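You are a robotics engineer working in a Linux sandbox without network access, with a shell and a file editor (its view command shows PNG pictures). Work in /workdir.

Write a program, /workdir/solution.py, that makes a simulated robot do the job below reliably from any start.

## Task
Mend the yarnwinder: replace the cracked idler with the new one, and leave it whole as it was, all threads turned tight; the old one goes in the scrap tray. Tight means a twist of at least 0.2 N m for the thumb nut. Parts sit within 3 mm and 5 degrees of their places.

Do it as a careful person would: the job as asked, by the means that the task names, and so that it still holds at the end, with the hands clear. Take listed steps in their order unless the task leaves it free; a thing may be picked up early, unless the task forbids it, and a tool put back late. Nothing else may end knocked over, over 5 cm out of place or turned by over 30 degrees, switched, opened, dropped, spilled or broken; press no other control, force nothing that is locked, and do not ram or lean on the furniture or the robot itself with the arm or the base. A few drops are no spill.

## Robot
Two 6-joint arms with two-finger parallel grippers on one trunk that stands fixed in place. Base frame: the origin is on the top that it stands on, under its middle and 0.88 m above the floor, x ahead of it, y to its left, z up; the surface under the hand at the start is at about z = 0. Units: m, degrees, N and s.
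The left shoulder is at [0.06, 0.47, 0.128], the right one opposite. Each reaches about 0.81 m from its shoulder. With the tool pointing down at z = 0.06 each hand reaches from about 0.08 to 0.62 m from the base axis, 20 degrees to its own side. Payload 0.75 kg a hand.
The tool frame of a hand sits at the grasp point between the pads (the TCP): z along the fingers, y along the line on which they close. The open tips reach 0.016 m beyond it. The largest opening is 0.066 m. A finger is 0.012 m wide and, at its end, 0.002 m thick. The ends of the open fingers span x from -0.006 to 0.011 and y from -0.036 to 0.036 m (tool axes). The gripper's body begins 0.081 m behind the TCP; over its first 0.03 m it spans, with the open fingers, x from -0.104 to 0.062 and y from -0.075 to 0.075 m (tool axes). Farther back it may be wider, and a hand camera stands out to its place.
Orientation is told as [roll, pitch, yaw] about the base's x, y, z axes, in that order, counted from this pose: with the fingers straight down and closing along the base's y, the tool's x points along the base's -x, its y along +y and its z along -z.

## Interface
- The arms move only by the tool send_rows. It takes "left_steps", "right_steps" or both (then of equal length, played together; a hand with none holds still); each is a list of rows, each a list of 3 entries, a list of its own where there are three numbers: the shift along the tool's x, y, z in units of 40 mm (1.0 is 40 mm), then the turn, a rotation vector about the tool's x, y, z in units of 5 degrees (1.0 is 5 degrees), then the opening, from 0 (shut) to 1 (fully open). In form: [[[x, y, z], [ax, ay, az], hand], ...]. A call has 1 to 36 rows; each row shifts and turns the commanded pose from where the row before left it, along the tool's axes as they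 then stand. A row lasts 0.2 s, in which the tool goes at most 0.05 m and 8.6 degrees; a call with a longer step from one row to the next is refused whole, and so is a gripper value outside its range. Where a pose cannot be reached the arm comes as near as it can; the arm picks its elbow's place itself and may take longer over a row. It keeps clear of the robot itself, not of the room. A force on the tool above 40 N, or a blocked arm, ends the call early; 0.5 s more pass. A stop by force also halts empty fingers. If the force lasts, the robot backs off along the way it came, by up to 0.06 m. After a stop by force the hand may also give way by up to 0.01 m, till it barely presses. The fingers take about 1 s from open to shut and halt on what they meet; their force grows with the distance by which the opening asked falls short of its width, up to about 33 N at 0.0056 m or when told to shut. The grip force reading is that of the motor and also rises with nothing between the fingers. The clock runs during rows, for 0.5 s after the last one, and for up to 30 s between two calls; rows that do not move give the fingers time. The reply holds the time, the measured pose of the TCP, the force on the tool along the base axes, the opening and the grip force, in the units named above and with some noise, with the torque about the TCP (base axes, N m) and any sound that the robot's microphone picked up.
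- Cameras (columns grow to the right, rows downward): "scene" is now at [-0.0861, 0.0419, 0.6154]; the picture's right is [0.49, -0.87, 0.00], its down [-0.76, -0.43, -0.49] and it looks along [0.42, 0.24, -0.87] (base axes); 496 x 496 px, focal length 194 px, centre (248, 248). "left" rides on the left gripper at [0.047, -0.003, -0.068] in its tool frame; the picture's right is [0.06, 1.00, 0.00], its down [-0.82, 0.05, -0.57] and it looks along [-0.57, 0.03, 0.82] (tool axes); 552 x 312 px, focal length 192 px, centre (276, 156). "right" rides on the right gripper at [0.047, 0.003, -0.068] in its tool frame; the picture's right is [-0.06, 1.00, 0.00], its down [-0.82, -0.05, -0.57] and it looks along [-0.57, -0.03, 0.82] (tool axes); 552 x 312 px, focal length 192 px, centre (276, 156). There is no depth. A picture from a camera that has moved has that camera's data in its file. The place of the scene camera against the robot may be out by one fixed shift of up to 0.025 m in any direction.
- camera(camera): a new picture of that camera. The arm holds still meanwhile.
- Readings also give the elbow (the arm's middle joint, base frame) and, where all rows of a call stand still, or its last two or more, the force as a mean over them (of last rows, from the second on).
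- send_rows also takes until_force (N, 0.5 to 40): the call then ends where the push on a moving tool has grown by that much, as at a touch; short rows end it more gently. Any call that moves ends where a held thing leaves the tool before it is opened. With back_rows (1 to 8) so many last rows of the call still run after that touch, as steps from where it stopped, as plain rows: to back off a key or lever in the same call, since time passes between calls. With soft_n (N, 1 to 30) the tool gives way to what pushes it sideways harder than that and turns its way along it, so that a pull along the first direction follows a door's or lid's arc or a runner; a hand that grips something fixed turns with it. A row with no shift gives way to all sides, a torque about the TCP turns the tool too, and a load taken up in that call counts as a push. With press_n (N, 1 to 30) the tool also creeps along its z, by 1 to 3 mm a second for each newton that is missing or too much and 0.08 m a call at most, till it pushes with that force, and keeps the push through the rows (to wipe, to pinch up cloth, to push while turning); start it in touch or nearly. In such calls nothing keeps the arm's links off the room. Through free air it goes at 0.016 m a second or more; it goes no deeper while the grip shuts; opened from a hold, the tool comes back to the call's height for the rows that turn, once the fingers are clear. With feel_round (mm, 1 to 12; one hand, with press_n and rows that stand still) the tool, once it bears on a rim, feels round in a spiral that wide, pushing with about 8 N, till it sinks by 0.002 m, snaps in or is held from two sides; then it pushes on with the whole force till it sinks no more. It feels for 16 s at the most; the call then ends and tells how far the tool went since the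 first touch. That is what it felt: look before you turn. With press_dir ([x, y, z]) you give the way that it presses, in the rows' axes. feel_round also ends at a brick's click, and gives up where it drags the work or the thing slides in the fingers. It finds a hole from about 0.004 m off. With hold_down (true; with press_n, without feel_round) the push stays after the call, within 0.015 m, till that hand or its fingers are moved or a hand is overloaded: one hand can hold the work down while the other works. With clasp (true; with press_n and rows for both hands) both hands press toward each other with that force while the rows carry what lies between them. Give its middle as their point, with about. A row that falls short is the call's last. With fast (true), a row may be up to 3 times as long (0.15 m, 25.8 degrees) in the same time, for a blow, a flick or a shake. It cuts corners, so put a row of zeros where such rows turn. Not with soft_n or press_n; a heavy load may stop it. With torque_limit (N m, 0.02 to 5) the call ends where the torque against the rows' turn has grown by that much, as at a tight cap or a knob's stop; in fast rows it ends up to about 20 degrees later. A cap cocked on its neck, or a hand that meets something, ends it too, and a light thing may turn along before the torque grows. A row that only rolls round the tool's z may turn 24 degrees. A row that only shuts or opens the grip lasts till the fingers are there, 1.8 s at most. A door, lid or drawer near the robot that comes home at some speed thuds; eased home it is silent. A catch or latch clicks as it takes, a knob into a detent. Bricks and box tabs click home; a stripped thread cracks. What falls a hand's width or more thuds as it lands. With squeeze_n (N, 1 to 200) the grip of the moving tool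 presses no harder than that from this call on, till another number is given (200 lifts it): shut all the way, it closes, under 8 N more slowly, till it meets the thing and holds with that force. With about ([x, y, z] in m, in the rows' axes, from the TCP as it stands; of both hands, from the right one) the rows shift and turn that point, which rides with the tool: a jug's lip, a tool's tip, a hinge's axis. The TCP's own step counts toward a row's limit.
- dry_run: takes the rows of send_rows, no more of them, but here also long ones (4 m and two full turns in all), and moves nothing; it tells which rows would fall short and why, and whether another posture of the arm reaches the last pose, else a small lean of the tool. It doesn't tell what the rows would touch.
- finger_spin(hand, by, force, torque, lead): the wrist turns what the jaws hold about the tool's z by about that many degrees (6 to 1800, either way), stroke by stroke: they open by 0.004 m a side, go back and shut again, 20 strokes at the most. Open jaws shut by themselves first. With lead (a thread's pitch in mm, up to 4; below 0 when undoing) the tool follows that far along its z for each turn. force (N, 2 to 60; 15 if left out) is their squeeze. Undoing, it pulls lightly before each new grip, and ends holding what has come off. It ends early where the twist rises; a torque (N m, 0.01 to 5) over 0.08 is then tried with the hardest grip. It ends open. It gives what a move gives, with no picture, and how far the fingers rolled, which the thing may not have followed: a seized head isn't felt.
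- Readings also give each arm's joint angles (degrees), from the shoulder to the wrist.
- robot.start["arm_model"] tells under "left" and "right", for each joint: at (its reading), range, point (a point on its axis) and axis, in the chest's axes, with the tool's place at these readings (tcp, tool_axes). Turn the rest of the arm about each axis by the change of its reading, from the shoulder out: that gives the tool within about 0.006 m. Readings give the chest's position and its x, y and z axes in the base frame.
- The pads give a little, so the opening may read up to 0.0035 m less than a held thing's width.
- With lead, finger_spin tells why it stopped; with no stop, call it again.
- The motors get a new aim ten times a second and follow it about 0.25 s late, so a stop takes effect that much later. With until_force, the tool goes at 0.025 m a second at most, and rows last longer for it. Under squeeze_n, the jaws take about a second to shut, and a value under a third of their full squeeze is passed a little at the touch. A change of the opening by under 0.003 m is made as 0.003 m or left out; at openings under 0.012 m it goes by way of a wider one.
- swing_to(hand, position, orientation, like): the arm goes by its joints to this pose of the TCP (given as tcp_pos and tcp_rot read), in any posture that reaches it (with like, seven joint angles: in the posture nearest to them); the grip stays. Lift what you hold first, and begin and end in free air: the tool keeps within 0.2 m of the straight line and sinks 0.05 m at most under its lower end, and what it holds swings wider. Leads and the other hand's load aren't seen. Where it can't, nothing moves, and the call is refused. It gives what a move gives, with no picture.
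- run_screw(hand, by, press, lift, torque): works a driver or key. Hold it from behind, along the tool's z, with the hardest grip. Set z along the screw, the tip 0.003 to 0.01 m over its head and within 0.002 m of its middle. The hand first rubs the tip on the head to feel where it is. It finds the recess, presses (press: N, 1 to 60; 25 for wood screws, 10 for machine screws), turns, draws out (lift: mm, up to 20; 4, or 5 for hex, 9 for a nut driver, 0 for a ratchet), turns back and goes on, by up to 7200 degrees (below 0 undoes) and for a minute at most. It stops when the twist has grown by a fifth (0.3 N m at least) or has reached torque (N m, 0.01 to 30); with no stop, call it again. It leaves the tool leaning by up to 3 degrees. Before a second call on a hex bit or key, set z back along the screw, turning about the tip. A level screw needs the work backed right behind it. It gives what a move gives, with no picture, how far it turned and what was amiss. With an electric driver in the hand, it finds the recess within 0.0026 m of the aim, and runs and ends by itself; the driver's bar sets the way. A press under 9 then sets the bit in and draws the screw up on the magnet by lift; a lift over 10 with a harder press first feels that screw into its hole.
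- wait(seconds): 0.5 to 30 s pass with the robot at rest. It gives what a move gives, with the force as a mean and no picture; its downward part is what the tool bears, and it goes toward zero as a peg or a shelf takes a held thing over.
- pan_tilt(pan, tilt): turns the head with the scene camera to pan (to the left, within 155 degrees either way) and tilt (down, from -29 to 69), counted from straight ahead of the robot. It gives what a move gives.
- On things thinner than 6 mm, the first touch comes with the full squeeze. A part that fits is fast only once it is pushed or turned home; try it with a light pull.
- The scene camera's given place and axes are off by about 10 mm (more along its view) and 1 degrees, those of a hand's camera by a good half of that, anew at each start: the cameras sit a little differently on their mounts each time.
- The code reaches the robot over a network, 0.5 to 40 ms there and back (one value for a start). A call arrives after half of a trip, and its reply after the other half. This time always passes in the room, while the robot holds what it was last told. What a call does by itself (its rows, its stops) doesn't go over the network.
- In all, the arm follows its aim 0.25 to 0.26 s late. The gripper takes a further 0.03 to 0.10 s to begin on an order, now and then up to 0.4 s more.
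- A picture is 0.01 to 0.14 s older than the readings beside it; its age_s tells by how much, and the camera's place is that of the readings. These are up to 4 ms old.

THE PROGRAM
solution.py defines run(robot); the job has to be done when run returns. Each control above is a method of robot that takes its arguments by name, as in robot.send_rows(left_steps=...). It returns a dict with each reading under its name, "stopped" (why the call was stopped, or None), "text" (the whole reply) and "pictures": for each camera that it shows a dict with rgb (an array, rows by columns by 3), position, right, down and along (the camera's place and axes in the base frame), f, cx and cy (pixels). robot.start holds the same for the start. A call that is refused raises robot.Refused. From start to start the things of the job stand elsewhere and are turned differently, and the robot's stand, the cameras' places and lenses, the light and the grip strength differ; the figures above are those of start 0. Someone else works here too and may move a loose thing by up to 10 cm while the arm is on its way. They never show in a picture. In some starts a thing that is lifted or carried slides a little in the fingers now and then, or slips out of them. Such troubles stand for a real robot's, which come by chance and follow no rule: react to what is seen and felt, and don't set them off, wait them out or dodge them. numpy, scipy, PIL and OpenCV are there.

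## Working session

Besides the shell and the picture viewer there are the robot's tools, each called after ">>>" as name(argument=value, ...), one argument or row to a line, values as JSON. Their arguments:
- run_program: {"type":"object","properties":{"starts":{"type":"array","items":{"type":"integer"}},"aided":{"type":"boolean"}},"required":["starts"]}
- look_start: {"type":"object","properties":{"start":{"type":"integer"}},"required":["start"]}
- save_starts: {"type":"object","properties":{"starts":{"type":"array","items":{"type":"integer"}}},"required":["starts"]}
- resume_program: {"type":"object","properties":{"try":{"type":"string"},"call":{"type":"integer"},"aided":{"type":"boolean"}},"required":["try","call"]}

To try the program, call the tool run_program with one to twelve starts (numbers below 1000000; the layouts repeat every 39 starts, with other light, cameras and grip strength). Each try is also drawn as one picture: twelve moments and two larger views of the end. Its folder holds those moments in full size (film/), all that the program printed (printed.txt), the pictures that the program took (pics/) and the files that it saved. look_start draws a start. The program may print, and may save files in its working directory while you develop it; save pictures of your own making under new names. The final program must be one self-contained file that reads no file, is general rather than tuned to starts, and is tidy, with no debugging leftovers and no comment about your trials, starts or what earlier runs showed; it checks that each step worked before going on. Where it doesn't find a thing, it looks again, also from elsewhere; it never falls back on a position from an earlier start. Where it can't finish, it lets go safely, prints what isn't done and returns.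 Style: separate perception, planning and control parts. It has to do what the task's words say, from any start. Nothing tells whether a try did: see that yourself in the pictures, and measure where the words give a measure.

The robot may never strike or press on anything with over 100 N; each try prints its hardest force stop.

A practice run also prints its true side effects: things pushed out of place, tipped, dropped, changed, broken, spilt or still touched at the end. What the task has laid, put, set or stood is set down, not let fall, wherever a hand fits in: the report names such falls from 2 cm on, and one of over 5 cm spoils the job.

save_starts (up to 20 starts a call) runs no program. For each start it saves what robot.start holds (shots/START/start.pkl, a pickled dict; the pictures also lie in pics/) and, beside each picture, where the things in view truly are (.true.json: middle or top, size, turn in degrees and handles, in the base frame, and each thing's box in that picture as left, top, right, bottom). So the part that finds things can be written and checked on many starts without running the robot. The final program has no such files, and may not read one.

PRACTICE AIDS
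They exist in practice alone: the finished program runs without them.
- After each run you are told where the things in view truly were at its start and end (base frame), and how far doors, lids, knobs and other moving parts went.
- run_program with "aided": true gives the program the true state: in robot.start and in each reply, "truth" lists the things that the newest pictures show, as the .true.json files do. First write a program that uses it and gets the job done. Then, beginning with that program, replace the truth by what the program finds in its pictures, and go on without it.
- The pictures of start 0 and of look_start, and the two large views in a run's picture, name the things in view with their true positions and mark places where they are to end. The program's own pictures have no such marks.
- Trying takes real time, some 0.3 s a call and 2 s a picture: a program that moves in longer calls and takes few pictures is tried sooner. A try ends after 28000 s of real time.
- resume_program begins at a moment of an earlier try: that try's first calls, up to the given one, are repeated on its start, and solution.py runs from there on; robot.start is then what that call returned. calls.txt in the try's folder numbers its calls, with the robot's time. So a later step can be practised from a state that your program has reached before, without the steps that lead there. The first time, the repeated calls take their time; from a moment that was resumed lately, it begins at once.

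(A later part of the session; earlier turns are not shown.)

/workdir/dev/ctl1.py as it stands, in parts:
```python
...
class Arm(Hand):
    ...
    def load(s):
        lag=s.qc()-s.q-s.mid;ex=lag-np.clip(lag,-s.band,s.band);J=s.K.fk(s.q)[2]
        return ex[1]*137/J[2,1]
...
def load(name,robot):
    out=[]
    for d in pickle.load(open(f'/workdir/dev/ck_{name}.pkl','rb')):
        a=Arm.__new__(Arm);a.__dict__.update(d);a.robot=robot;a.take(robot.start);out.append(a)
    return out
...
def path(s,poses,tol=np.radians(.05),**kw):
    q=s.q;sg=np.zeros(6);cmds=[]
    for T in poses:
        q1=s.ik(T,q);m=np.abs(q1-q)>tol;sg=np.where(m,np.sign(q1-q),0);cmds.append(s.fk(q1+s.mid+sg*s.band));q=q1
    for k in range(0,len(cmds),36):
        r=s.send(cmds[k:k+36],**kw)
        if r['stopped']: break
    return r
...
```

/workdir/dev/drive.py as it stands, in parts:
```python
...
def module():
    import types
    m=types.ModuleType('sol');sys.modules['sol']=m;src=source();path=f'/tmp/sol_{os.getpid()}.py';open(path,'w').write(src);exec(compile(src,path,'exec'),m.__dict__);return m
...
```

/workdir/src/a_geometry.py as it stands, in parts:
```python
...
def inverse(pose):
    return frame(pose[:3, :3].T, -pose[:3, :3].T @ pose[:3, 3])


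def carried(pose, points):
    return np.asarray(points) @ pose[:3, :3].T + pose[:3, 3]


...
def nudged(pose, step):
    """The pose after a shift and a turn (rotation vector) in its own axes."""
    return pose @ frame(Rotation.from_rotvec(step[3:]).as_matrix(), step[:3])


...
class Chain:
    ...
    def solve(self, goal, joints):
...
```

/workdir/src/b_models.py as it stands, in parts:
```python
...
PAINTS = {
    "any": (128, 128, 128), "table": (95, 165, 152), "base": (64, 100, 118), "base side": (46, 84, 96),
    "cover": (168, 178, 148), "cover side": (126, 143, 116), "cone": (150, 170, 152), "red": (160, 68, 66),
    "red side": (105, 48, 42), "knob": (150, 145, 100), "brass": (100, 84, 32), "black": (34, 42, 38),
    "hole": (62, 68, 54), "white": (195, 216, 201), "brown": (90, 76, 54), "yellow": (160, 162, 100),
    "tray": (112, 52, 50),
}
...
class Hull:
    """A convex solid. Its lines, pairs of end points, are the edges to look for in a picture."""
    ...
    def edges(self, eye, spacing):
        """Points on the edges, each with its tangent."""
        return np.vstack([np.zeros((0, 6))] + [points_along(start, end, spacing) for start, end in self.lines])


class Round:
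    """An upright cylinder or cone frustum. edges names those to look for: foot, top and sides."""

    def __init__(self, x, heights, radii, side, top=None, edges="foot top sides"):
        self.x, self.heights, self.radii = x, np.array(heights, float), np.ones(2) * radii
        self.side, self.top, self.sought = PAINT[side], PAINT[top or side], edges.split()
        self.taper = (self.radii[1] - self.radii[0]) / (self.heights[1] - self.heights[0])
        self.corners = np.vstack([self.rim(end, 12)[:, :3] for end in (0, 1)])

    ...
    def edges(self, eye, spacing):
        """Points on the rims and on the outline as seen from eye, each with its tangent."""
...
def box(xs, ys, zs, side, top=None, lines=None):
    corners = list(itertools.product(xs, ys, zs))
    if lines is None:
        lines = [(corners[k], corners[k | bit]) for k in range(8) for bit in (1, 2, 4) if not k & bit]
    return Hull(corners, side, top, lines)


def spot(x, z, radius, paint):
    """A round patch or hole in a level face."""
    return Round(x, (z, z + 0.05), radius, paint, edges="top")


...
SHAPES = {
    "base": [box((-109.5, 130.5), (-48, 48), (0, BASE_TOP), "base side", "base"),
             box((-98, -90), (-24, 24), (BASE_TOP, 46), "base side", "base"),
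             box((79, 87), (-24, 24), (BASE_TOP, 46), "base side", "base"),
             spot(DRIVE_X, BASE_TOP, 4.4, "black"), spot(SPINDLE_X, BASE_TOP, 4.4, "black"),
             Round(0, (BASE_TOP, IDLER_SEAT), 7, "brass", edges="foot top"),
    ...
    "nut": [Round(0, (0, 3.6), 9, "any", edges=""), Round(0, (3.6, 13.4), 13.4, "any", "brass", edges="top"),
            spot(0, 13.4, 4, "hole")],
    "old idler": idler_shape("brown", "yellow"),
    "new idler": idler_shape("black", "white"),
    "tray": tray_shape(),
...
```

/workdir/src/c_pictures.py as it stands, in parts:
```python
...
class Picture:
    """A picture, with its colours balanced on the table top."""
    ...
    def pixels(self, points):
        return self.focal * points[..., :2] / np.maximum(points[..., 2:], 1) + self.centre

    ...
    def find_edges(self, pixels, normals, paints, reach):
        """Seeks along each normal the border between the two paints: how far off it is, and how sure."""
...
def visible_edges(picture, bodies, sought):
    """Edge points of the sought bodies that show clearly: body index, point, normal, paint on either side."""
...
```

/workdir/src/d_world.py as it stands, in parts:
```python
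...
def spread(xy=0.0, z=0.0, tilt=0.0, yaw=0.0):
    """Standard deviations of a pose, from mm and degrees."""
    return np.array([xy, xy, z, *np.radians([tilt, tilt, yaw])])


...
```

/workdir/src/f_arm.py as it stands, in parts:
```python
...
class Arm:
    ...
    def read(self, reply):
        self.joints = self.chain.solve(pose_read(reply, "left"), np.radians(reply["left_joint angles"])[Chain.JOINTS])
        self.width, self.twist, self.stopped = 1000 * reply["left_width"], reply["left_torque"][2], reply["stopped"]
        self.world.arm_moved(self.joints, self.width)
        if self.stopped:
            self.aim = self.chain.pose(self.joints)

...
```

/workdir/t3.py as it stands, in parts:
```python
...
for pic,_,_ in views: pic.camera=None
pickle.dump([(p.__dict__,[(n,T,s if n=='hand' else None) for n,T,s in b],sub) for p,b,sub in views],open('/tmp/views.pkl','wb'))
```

View /workdir/v/a.png

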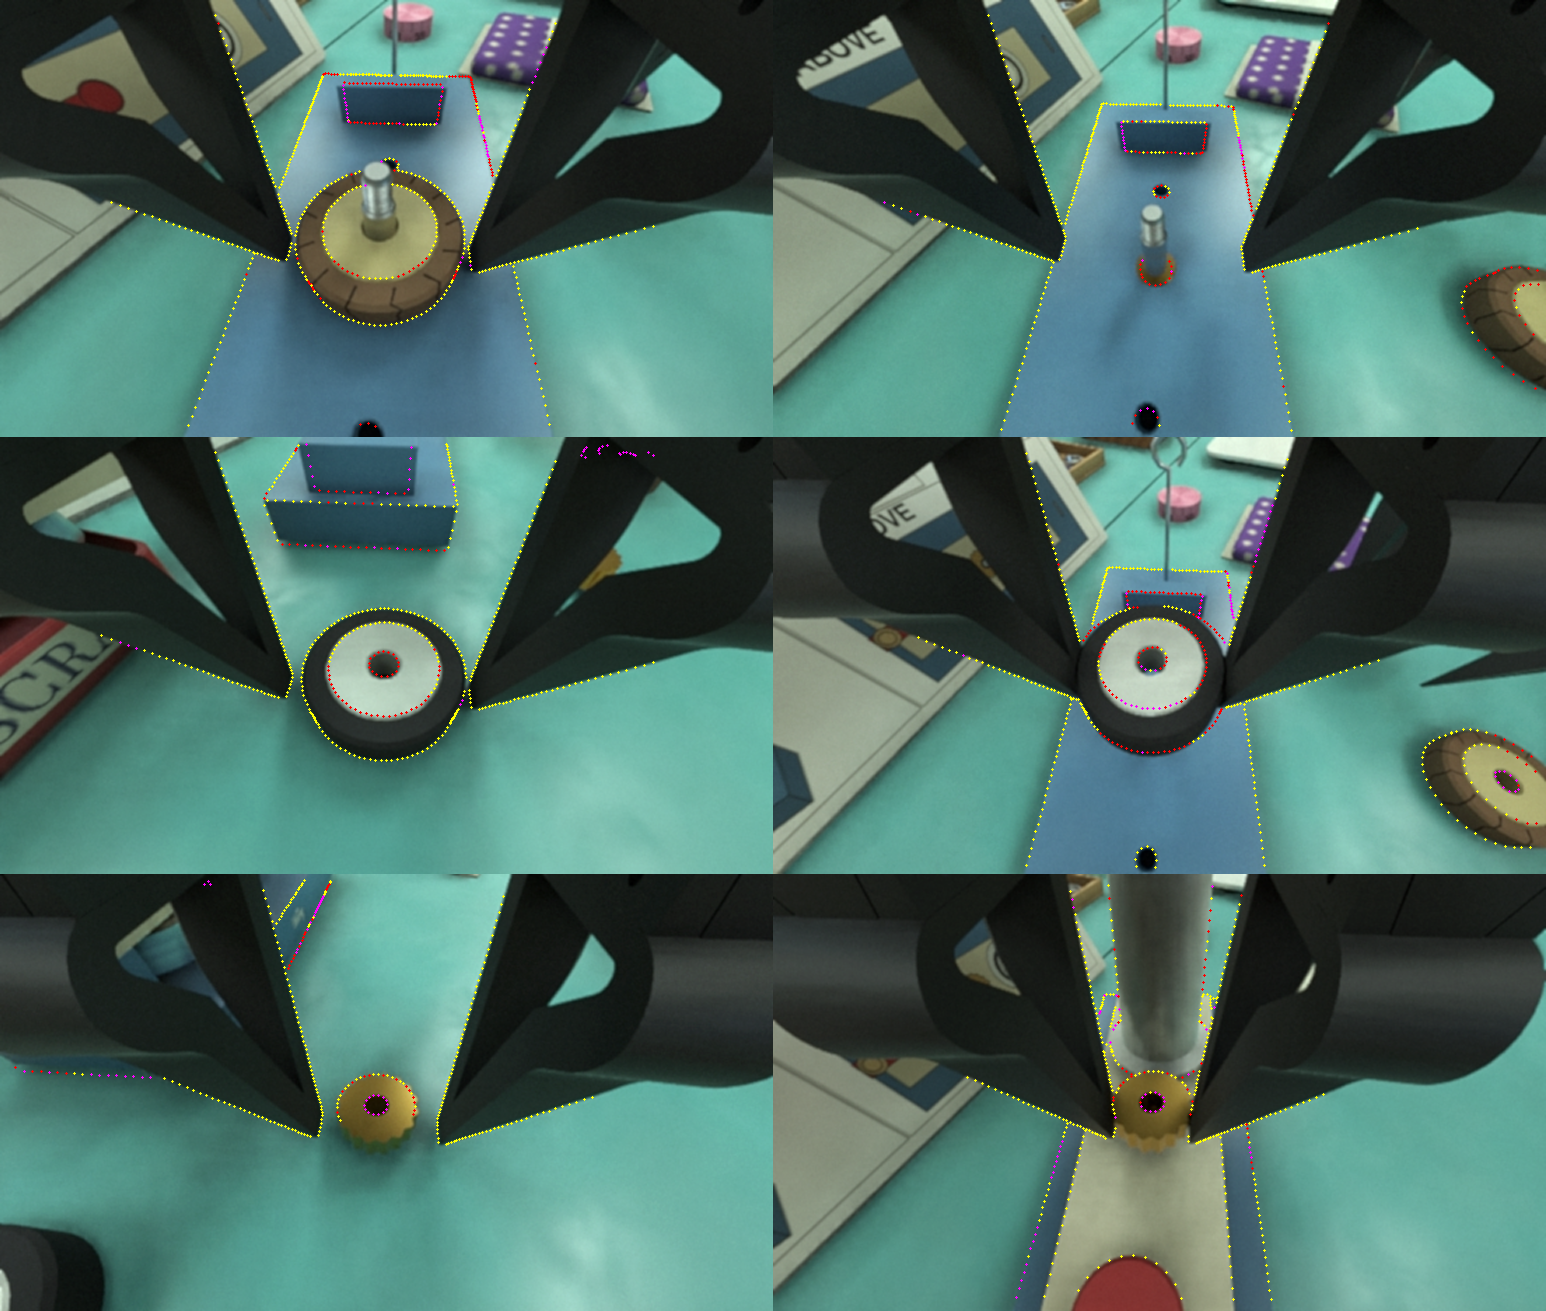

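```bash
cd /workdir; python3 - <<'EOF'
p='src/b_models.py';s=open(p).read()
s=s.replace('"tray": (112, 52, 50),','"tray": (108, 51, 49), "thread": (42, 36, 16),').replace('"brown": (90, 76, 54), "yellow": (160, 162, 100)','"brown": (82, 69, 49), "yellow": (172, 173, 116)').replace('spot(0, 13.4, 4, "hole")','spot(0, 13.4, 4, "thread")').replace('"red side": (105, 48, 42)','"red side": (96, 45, 40)').replace('"cover": (168, 178, 148)','"cover": (163, 174, 145)').replace('"cone": (150, 170, 152)','"cone": (146, 164, 147)')
open(p,'w').write(s)
EOF
cat > t4.py <<'EOF'
import sys; sys.path.insert(0,'dev')
from drive import *
S=module();box,Round,spot=S.box,S.Round,S.spot
P=dict(bx0=-109.5,bx1=130.5,by=48,bh=24,p0=-98,p1=-90,p2=79,p3=87,py=26.5,pz=46,xd=-55.5,xs=47,br=4.4,cr=7,cz=27,cx0=-101.5,cx1=90.5,cy=27,c0=46,c1=55,ch=4.75,
 hr=11,hz=86,ay=7,az=80,kx=-47.5,kr=8.5,fr=24,f0=57,f1=60,r0=18,r1=14.8,zt=136,r2=12,z2=141,nr=13.4,nz=13.4,nh=4,ir=27,i0=2,i1=14,dr=18.6,dz=16,ih=4.8,tx=50,ty=37.5,tz=28,tx0=50,ty0=37.5,dr2=18.3,ir2=27)
def shapes(p):
    globals().update(p)
    idl=lambda a,b,ir,dr:[Round(0,(0,i0),(25,ir),a,edges=""),Round(0,(i0,i1),ir,a),Round(0,(i1,dz),(ir,25),a,edges=""),spot(0,dz,dr,b),spot(0,dz+.05,ih,"hole")]
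    tray=[box((-44,44),(-31,31),(0,4),'tray',lines=())]
    for g in(-1,1):
        tray.append(S.Hull([(g*(x-d),y,z) for x,yy,z in((tx0,ty0,0),(tx,ty,tz)) for d in(0,4) for y in(2-yy,yy-2)],'tray',lines=[((g*x,12-37.5,z),(g*x,37.5-12,z)) for x,z in((tx0,0),(tx,tz))]))
        tray.append(S.Hull([(x,g*(y-d),z) for xx,y,z in((tx0,ty0,0),(tx,ty,tz)) for d in(0,4) for x in(2-xx,xx-2)],'tray',lines=[((-38,g*y,z),(38,g*y,z)) for y,z in((ty0,0),(ty,tz))]))
    return {"base":[box((bx0,bx1),(-by,by),(0,bh),"base side","base"),box((p0,p1),(-py,py),(bh,pz),"base side","base"),box((p2,p3),(-py,py),(bh,pz),"base side","base"),spot(xd,bh,br,"black"),spot(xs,bh,br,"black"),Round(0,(bh,cz),cr,"brass",edges="foot top")]+S.SHAPES['base'][6:],
    "cover":[box((cx0,cx1),(-cy,cy),(c0,c1),"cover side","cover"),spot(0,c1,ch,"hole")],
    "crank":[Round(xd+55.5,(27,43),27,"any",edges=""),Round(xd+55.5,(56,hz),hr,"red side","red"),box((kx-8,0),(-ay,ay),(az,hz),"red side","red"),Round(kx,(hz,115),kr,"knob",edges="sides")],
    "cone":[Round(xs-47,(27,43),19,"any",edges=""),Round(xs-47,(f0,f1),fr,"cone"),Round(xs-47,(f1,65),(fr,r0),"cone",edges=""),Round(xs-47,(65,zt),(r0,r1),"cone"),Round(xs-47,(zt,z2),(r1,r2),"cone",edges="top")],
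    "nut":[Round(0,(0,3.6),9,"any",edges=""),Round(0,(3.6,nz),nr,"any","brass",edges="top"),spot(0,nz,nh,"thread")],"old idler":idl('brown','yellow',ir2,dr2),"new idler":idl('black','white',ir,dr),"tray":tray}
V=[]
for i,(d,b,sub) in enumerate(pickle.load(open('/tmp/views.pkl','rb'))):
    if 22<=i<33: continue
    p=S.Picture.__new__(S.Picture);p.__dict__=d;V.append(dict(pic=p,T={n:T for n,T,_ in b},hand=b[0][2],sub=sub,x={}))
keys=list(P);P0=dict(P);sig=np.array([2.]*len(keys))
for k in 'bx0 bx1 by cy cx0 cx1'.split(): sig[keys.index(k)]=.1
for k in 'c1 bh dz nz tz'.split(): sig[keys.index(k)]=.4
def local(M,n,eye,sp): return np.vstack([s.edges(eye,sp) for s in M[n]])[:,:3]
SG={'cam':S.spread(1,1,.4,.4),'base':S.spread(.01,.01,.01,.01),'cover':S.spread(.25,.05,.05,.2),'crank':S.spread(.3,.1,.3,1),'cone':S.spread(.3,.1,.3,.01),'nut':S.spread(.5,.3,.3,.01),'old idler':S.spread(.5,.2,.3,.01),'new idler':S.spread(.8,.4,.4,.01),'tray':S.spread(1,.02,.02,.5)}
for it in range(5):
    M=shapes(P);Ms=[shapes(dict(P,**{k:P[k]+1e-3})) for k in keys];nk=len(keys);Hs=np.zeros((nk,nk));gs=np.zeros(nk);allr={}
    for v in V:
        pic=v['pic'];names=list(v['T']);bodies=[(v['T'][n],v['hand'] if n=='hand' else M[n]) for n in names]
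        idx,X,nn,pa=S.visible_edges(pic,bodies,[names.index(n) for n in v['sub']])
        if len(idx)<10: continue
        off,wt=pic.find_edges(pic.pixels(X),nn,pa,np.full(len(X),4. if it<2 else 2.))
        g=np.c_[nn,-(nn*X[:,:2]).sum(1)/X[:,2]]*pic.focal/X[:,2:];J=np.zeros((len(X),nk+6+6*len(v['sub'])));J[:,nk:nk+6]=np.c_[g,np.cross(X,g)]
        for j,n in enumerate(v['sub']):
            m=idx==names.index(n);T=v['T'][n]
            if not m.any(): continue
            eye=S.inverse(T)[:3,3];sp=np.clip(np.linalg.norm(T[:3,3])/60,1.5,5);L=local(M,n,eye,sp);Xl=S.carried(S.inverse(T),X[m]);k=np.abs(Xl[:,None]-L).sum(-1).argmin(1);gl=g[m]@T[:3,:3]
            J[m,nk+6+6*j:nk+12+6*j]=np.c_[gl,np.cross(Xl,gl)]
            for q,MM in enumerate(Ms):
                if all(np.array_equal(a.corners,b.corners) for a,b in zip(MM[n],M[n])): continue
                L2=local(MM,n,eye,sp)
                if len(L2)==len(L): J[m,q]=((L2[k]-L[k])*gl).sum(1)/1e-3
            allr.setdefault(n,[]).extend(np.abs(off[m][wt[m]>.2]))
        W=np.diag(1/np.concatenate([SG['cam']]+[SG[n] for n in v['sub']])**2);x0=v.get('acc',np.zeros(len(W)))
        w=wt/(1+(off/(1.5 if it<2 else .7))**2)**2/.6**2;H=J.T@(J*w[:,None]);b=J.T@(w*off);Hi=np.linalg.inv(H[nk:,nk:]+W);b[nk:]-=W@x0
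        Hs+=H[:nk,:nk]-H[:nk,nk:]@Hi@H[nk:,:nk];gs+=b[:nk]-H[:nk,nk:]@Hi@b[nk:];v['lin']=(Hi,b[nk:],H[nk:,:nk],x0)
    x=np.linalg.solve(Hs+np.diag(1/sig**2),gs-np.array([P[k]-P0[k] for k in keys])/sig**2)
    for k,d in zip(keys,x): P[k]+=d
    for v in V:
        if 'lin' not in v: continue
        Hi,b,Hc,x0=v['lin'];y=Hi@(b-Hc@x);v['acc']=x0+y;C=S.nudged(np.eye(4),y[:6])
        for n in v['T']:
            if n!='hand': v['T'][n]=C@v['T'][n]
        for j,n in enumerate(v['sub']): v['T'][n]=S.nudged(v['T'][n],y[6+6*j:12+6*j])
    print({n:round(np.median(r),2) for n,r in allr.items()})
sd=np.sqrt(np.diag(np.linalg.inv(Hs+np.diag(1/sig**2))))
print(' '.join(f'{k}={P[k]:.2f}({s:.2f})' for k,s in zip(keys,sd)))
EOF
time python3 t4.py | sed 's/np.float64//g'
```

```text
{'base': (0.23), 'cover': (0.09), 'crank': (0.11), 'cone': (0.34), 'nut': (0.28), 'tray': (0.17), 'new idler': (0.3), 'old idler': (0.27)}
{'base': (0.18), 'cover': (0.06), 'crank': (0.09), 'cone': (0.18), 'nut': (0.25), 'tray': (0.09), 'new idler': (0.17), 'old idler': (0.18)}
{'base': (0.17), 'cover': (0.06), 'crank': (0.1), 'cone': (0.16), 'nut': (0.24), 'tray': (0.09), 'new idler': (0.18), 'old idler': (0.18)}
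{'base': (0.16), 'cover': (0.06), 'crank': (0.09), 'cone': (0.15), 'nut': (0.23), 'tray': (0.09), 'new idler': (0.17), 'old idler': (0.16)}
{'base': (0.16), 'cover': (0.06), 'crank': (0.09), 'cone': (0.15), 'nut': (0.23), 'tray': (0.09), 'new idler': (0.17), 'old idler': (0.15)}
bx0=-109.44(0.07) bx1=130.46(0.08) by=47.99(0.03) bh=24.12(0.11) p0=-100.85(0.13) p1=-90.00(2.00) p2=79.14(0.11) p3=90.64(0.20) py=27.01(0.04) pz=44.97(0.12) xd=-55.32(0.08) xs=46.97(0.13) br=4.36(0.05) cr=9.01(0.09) cz=25.98(0.45) cx0=-101.54(0.08) cx1=90.54(0.09) cy=27.13(0.02) c0=45.78(0.38) c1=54.66(0.15) ch=5.71(0.11) hr=10.89(0.04) hz=86.14(0.46) ay=6.92(0.05) az=81.74(1.32) kx=-47.45(0.37) kr=8.13(0.31) fr=24.01(0.04) f0=60.09(0.25) f1=60.10(0.25) r0=17.61(0.06) r1=14.55(0.04) zt=136.11(0.28) r2=12.31(0.12) z2=140.43(0.22) nr=13.43(0.04) nz=13.45(0.21) nh=4.32(0.04) ir=26.97(0.04) i0=1.11(0.18) i1=13.99(0.17) dr=18.54(0.03) dz=15.35(0.16) ih=5.60(0.02) tx=49.77(0.10) ty=37.45(0.08) tz=27.91(0.37) tx0=49.42(0.39) ty0=35.95(0.28) dr2=18.42(0.04) ir2=27.12(0.04)
real	0m12.624s
user	0m24.032s
sys	0m0.350s
```

```bash
cd /workdir; ls; ls src dev runs | head -100; wc -l src/*.py; cat src/a_geometry.py src/b_models.py
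```

```text
dev
mont.py
pics
plot.py
runs
shots
solution.py
src
start0
t1.py
t2.py
t3.py
t4.py
t5.py
t6.py
t7.py
t8.py
t9.py
v
dev:
__pycache__
base.py
ck_a.pkl
ck_b.pkl
ck_c.pkl
ck_d.pkl
ck_e.pkl
ck_f.pkl
ck_g.pkl
ck_h.pkl
ck_i.pkl
ctl0.py
ctl1.py
d0.pkl
drive.py
fp.pkl
model0.py
vis0.py

runs:
002_start1
004_start0
005_start0
006_start0
007_start0
008_start0
009_start0
010_start0
011_start0
012_start0
013_start0
014_start0
015_start0
016_start0
017_start0
018_start0
019_start0
020_start0
021_start0
022_start0
023_start0
024_start0
025_start0
026_start0
027_start1
027_start14
027_start22
027_start27
027_start31
027_start36
027_start5
027_start9

src:
a_geometry.py
b_models.py
c_pictures.py
d_world.py
f_arm.py
  134 src/a_geometry.py
  154 src/b_models.py
  120 src/c_pictures.py
  183 src/d_world.py
   97 src/f_arm.py
  688 total
"""Mends the yarnwinder with the left arm.

The thumb nut comes off, the wheel cover is lifted together with the wheels, crank and cone (the
"works") and stood on the scrap tray, the idlers are swapped, and all goes back in reverse order.

Lengths are in mm and poses are 4 x 4 matrices. The winder's frame has its origin on the table under
the idler's stud, with x toward the cone.
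"""
import itertools

import cv2
import numpy as np
from scipy.spatial import ConvexHull
from scipy.spatial.transform import Rotation


class Failed(Exception):
    """A step could not be done."""


class Dropped(Failed):
    """The hand does not hold what it should."""


# ======================================================================================================
# Geometry
# ======================================================================================================

FINGERS_DOWN = np.diag([-1.0, 1.0, -1.0, 1.0])


def frame(rot=np.eye(3), pos=(0, 0, 0)):
    pose = np.eye(4)
    pose[:3, :3], pose[:3, 3] = rot, pos
    return pose


def flat(x=0, y=0, z=0, yaw=0):
    cos, sin = np.cos(np.radians(yaw)), np.sin(np.radians(yaw))
    return frame([[cos, -sin, 0], [sin, cos, 0], [0, 0, 1]], (x, y, z))


def yaw_of(pose):
    return np.degrees(np.arctan2(pose[1, 0], pose[0, 0]))


def tilt_of(pose):
    return np.degrees(np.arccos(np.clip(pose[2, 2], -1, 1)))


def levelled(pose):
    """The pose on the table right under this one."""
    return flat(pose[0, 3], pose[1, 3], 0, yaw_of(pose))


def above(place, z, x=0, y=0, yaw=0):
    """Tool pose with the fingers down over a place; the camera looks along the place's x."""
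    return place @ flat(x, y, z, yaw) @ FINGERS_DOWN


def wrapped(angle):
    return (angle + 180) % 360 - 180


def inverse(pose):
    return frame(pose[:3, :3].T, -pose[:3, :3].T @ pose[:3, 3])


def carried(pose, points):
    return np.asarray(points) @ pose[:3, :3].T + pose[:3, 3]


def turn_of(rot):
    return Rotation.from_matrix(rot).as_rotvec()


def nudged(pose, step):
    """The pose after a shift and a turn (rotation vector) in its own axes."""
    return pose @ frame(Rotation.from_rotvec(step[3:]).as_matrix(), step[:3])


def step_between(start, end):
    change = inverse(start) @ end
    return np.r_[change[:3, 3], turn_of(change[:3, :3])]


def line_between(start, end, shift, turn=5.0):
    """Poses on the straight way to end, at most shift mm and turn degrees apart."""
    step = step_between(start, end)
    count = int(np.ceil(max(1, np.linalg.norm(step[:3]) / shift, np.degrees(np.linalg.norm(step[3:])) / turn)))
    return [nudged(start, step * k / count) for k in range(1, count + 1)]


def grid(xs, ys):
    return np.stack(np.meshgrid(xs, ys), -1).reshape(-1, 2)


class Chain:
    """Kinematics of one arm."""

    JOINTS = [0, 1, 3, 4, 5, 6]

    def __init__(self, model, chest):
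        self.rest = np.radians(model["at"])[self.JOINTS]
        self.points = 1000 * (np.array(model["point"])[self.JOINTS] + chest)
        self.axes = np.array(model["axis"], float)[self.JOINTS]
        self.axes /= np.linalg.norm(self.axes, axis=1, keepdims=True)
        self.tool = frame(Rotation.from_matrix(np.transpose(model["tool_axes"])).as_matrix(),
                          1000 * (np.array(model["tcp"]) + chest))

    def forward(self, joints):
        """The tool's pose, and each joint's twist (velocity at the origin, axis) as a column."""
        link, twists = np.eye(4), []
        turns = Rotation.from_rotvec(self.axes * (joints - self.rest)[:, None]).as_matrix()
        for point, axis, turn in zip(self.points, self.axes, turns):
            twists.append((carried(link, point), link[:3, :3] @ axis))
            link = link @ frame(turn, point - turn @ point)
        points, axes = np.transpose(twists, (1, 0, 2))
        return link @ self.tool, np.c_[np.cross(points, axes), axes].T

    def pose(self, joints):
        return self.forward(joints)[0]

    def solve(self, goal, joints):
        for _ in range(30):
            pose, twists = self.forward(joints)
            turn = turn_of(goal[:3, :3] @ pose[:3, :3].T)
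            step = np.linalg.solve(twists, np.r_[goal[:3, 3] - pose[:3, 3] - np.cross(turn, pose[:3, 3]), turn])
            joints = joints + step / max(1, 3 * np.abs(step).max())
            if np.abs(step).max() < 1e-5:
                return joints
        raise Failed("a pose is out of the arm's reach")


# ======================================================================================================
# Perception: shapes and colours of the things
# ======================================================================================================

PAINTS = {
    "any": (128, 128, 128), "table": (95, 165, 152), "base": (64, 100, 118), "base side": (46, 84, 96),
    "cover": (163, 174, 145), "cover side": (126, 143, 116), "cone": (146, 164, 147), "red": (160, 68, 66),
    "red side": (96, 45, 40), "knob": (150, 145, 100), "brass": (100, 84, 32), "black": (34, 42, 38),
    "hole": (62, 68, 54), "white": (195, 216, 201), "brown": (82, 69, 49), "yellow": (172, 173, 116),
    "tray": (108, 51, 49), "thread": (42, 36, 16),
}
PAINT = {name: index for index, name in enumerate(PAINTS)}


class Hull:
    """A convex solid. Its lines, pairs of end points, are the edges to look for in a picture."""

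    def __init__(self, corners, side, top=None, lines=()):
        self.corners, self.lines = np.array(corners, float), np.array(lines, float).reshape(-1, 2, 3)
        self.planes = np.unique(ConvexHull(self.corners).equations.round(6), axis=0)
        self.side, self.top = PAINT[side], PAINT[top or side]

    def hit(self, eye, rays):
        slope = rays @ self.planes[:, :3].T
        depth = -(self.planes[:, :3] @ eye + self.planes[:, 3]) / np.where(slope == 0, 1e-12, slope)
        entry = np.where(slope < 0, depth, -np.inf)
        near, far = entry.max(1), np.where(slope >= 0, depth, np.inf).min(1)
        paint = np.where(self.planes[entry.argmax(1), 2] > 0.7, self.top, self.side)
        return np.where((near < far) & (near > 0), near, np.inf), paint

    def edges(self, eye, spacing):
        """Points on the edges, each with its tangent."""
        return np.vstack([np.zeros((0, 6))] + [points_along(start, end, spacing) for start, end in self.lines])


class Round:
    """An upright cylinder or cone frustum. edges names those to look for: foot, top and sides."""

    def __init__(self, x, heights, radii, side, top=None, edges="foot top sides"):
        self.x, self.heights, self.radii = x, np.array(heights, float), np.ones(2) * radii
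        self.side, self.top, self.sought = PAINT[side], PAINT[top or side], edges.split()
        self.taper = (self.radii[1] - self.radii[0]) / (self.heights[1] - self.heights[0])
        self.corners = np.vstack([self.rim(end, 12)[:, :3] for end in (0, 1)])

    def rim(self, end, count):
        angles = np.arange(count) * 2 * np.pi / count
        cos, sin, radius = np.cos(angles), np.sin(angles), self.radii[end]
        return np.c_[self.x + radius * cos, radius * sin, np.full(count, self.heights[end]), -sin, cos, 0 * cos]

    def hit(self, eye, rays):
        off, radius = eye[:2] - (self.x, 0), self.radii[0] + self.taper * (eye[2] - self.heights[0])
        a = (rays[:, :2] ** 2).sum(1) - (self.taper * rays[:, 2]) ** 2
        b = rays[:, :2] @ off - radius * self.taper * rays[:, 2]
        end = int(eye[2] > self.heights[1])
        with np.errstate(all="ignore"):
            wall = (-b - np.sqrt(b * b - a * (off @ off - radius ** 2))) / a
            z = eye[2] + wall * rays[:, 2]
            wall = np.where((wall > 0) & (z >= self.heights[0]) & (z <= self.heights[1]), wall, np.inf)
            cap = (self.heights[end] - eye[2]) / rays[:, 2]
            inside = np.linalg.norm(off + cap[:, None] * rays[:, :2], axis=1) < self.radii[end]
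            cap = np.where(inside & (cap > 0), cap, np.inf)
        return np.minimum(wall, cap), np.where(cap < wall, self.top, self.side)

    def edges(self, eye, spacing):
        """Points on the rims and on the outline as seen from eye, each with its tangent."""
        found = [self.rim(end, max(12, int(2 * np.pi * self.radii[end] / spacing)))
                 for end, name in enumerate(("foot", "top")) if name in self.sought]
        off, radius = eye[:2] - (self.x, 0), self.radii[0] + self.taper * (eye[2] - self.heights[0])
        if "sides" in self.sought and np.linalg.norm(off) > abs(radius):
            for angle in np.arctan2(off[1], off[0]) + np.array([-1, 1]) * np.arccos(radius / np.linalg.norm(off)):
                ends = np.c_[self.x + self.radii * np.cos(angle), self.radii * np.sin(angle), self.heights]
                found.append(points_along(*ends, spacing))
        return np.vstack([np.zeros((0, 6))] + found)


def points_along(start, end, spacing):
    count = max(1, int(np.linalg.norm(end - start) / spacing))
    return np.c_[start + np.outer((np.arange(count) + 0.5) / count, end - start), np.tile(end - start, (count, 1))]


def box(xs, ys, zs, side, top=None, lines=None):
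    corners = list(itertools.product(xs, ys, zs))
    if lines is None:
        lines = [(corners[k], corners[k | bit]) for k in range(8) for bit in (1, 2, 4) if not k & bit]
    return Hull(corners, side, top, lines)


def spot(x, z, radius, paint):
    """A round patch or hole in a level face."""
    return Round(x, (z, z + 0.05), radius, paint, edges="top")


def idler_shape(tyre, hub):
    return [Round(0, (0, 2), (25, 27), tyre, edges=""), Round(0, (2, 14), 27, tyre),
            Round(0, (14, 16), (27, 25), tyre, edges=""), spot(0, 16, 18, hub), spot(0, 16.05, 4.8, "hole")]


def tray_shape():
    half_x, half_y, height, corner = 50, 37.5, 28, 12
    solids = [box((-46, 46), (-33.5, 33.5), (0, 4), "tray", lines=())]
    for side in (-1, 1):
        x, y = side * half_x, side * half_y
        solids.append(box((x, x - 4 * side), (2 - half_y, half_y - 2), (0, height), "tray",
                          lines=[((x, corner - half_y, z), (x, half_y - corner, z)) for z in (0, height)]))
        solids.append(box((2 - half_x, half_x - 2), (y, y - 4 * side), (0, height), "tray",
                          lines=[((corner - half_x, y, z), (half_x - corner, y, z)) for z in (0, height)]))
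    return solids


def finger_shape(width):
    """Both fingers in the tool's frame, at this opening."""
    blade = np.array([(6.2, -0.1, 16.85), (-3.5, -0.1, 16.85), (-26.9, 6.4, -47), (6.2, 2.2, 16.85),
                      (15.5, 22.8, -30), (-3.5, 2.2, 16.85), (-26.9, 25, -47), (15.5, 5, -30), (14, 7, -60),
                      (14, 25, -60)])
    knuckle = np.array([(x, y, z) for x, z in ((14, -28), (24, -41), (28, -50), (26, -60), (8, -60)) for y in (5, 24)])
    rail = np.array(list(itertools.product((-20, 20), (0, 75 - width / 2), (-81, -60))))
    solids = []
    for side in (-1, 1):
        corners, *others = [(part + (0, width / 2, 0)) * (1, side, 1) for part in (blade, knuckle, rail)]
        solids.append(Hull(corners, "black", lines=corners[[(0, 1), (1, 2), (3, 4)], :]))
        solids += [Hull(part, "any") for part in others]
    return solids


DRIVE_X, SPINDLE_X = -55.5, 47.0    # the shafts, along the winder
BASE_TOP, IDLER_SEAT, STUD_TOP, COVER_TOP = 24.0, 27.0, 66.5, 55.0
SHAFT_FOOT = 9.0

SHAPES = {
    "base": [box((-109.5, 130.5), (-48, 48), (0, BASE_TOP), "base side", "base"),
             box((-98, -90), (-24, 24), (BASE_TOP, 46), "base side", "base"),
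             box((79, 87), (-24, 24), (BASE_TOP, 46), "base side", "base"),
             spot(DRIVE_X, BASE_TOP, 4.4, "black"), spot(SPINDLE_X, BASE_TOP, 4.4, "black"),
             Round(0, (BASE_TOP, IDLER_SEAT), 7, "brass", edges="foot top"),
             Round(0, (IDLER_SEAT, 54), 4, "any", edges=""), Round(0, (54, STUD_TOP), 3, "any", edges=""),
             Round(115, (BASE_TOP, 117), 2, "any", edges="")],
    "cover": [box((-101.5, 90.5), (-27, 27), (46, COVER_TOP), "cover side", "cover"), spot(0, COVER_TOP, 4.75, "hole")],
    "crank": [Round(0, (SHAFT_FOOT, 27), 4, "any", edges=""), Round(0, (27, 43), 27, "any", edges=""),
              Round(0, (56, 86), 11, "red side", "red"), box((-55.5, 0), (-7, 7), (80, 86), "red side", "red"),
              Round(-47.5, (86, 115), 8.5, "knob", edges="sides")],
    "cone": [Round(0, (SHAFT_FOOT, 27), 4, "any", edges=""), Round(0, (27, 43), 19, "any", edges=""),
             Round(0, (57, 60), 24, "cone"), Round(0, (60, 65), (24, 18), "cone", edges=""),
             Round(0, (65, 136), (18, 14.8), "cone"), Round(0, (136, 141), (14.8, 12), "cone", edges="top")],
    "nut": [Round(0, (0, 3.6), 9, "any", edges=""), Round(0, (3.6, 13.4), 13.4, "any", "brass", edges="top"),
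            spot(0, 13.4, 4, "thread")],
    "old idler": idler_shape("brown", "yellow"),
    "new idler": idler_shape("black", "white"),
    "tray": tray_shape(),
}

CAMERA_MOUNT = frame(Rotation.from_matrix([[0.0599, -0.817, -0.5735], [0.9982, 0.0491, 0.0343],
                                           [0.0002, -0.5745, 0.8185]]).as_matrix(), (46.7, -3.2, -68.7))
```

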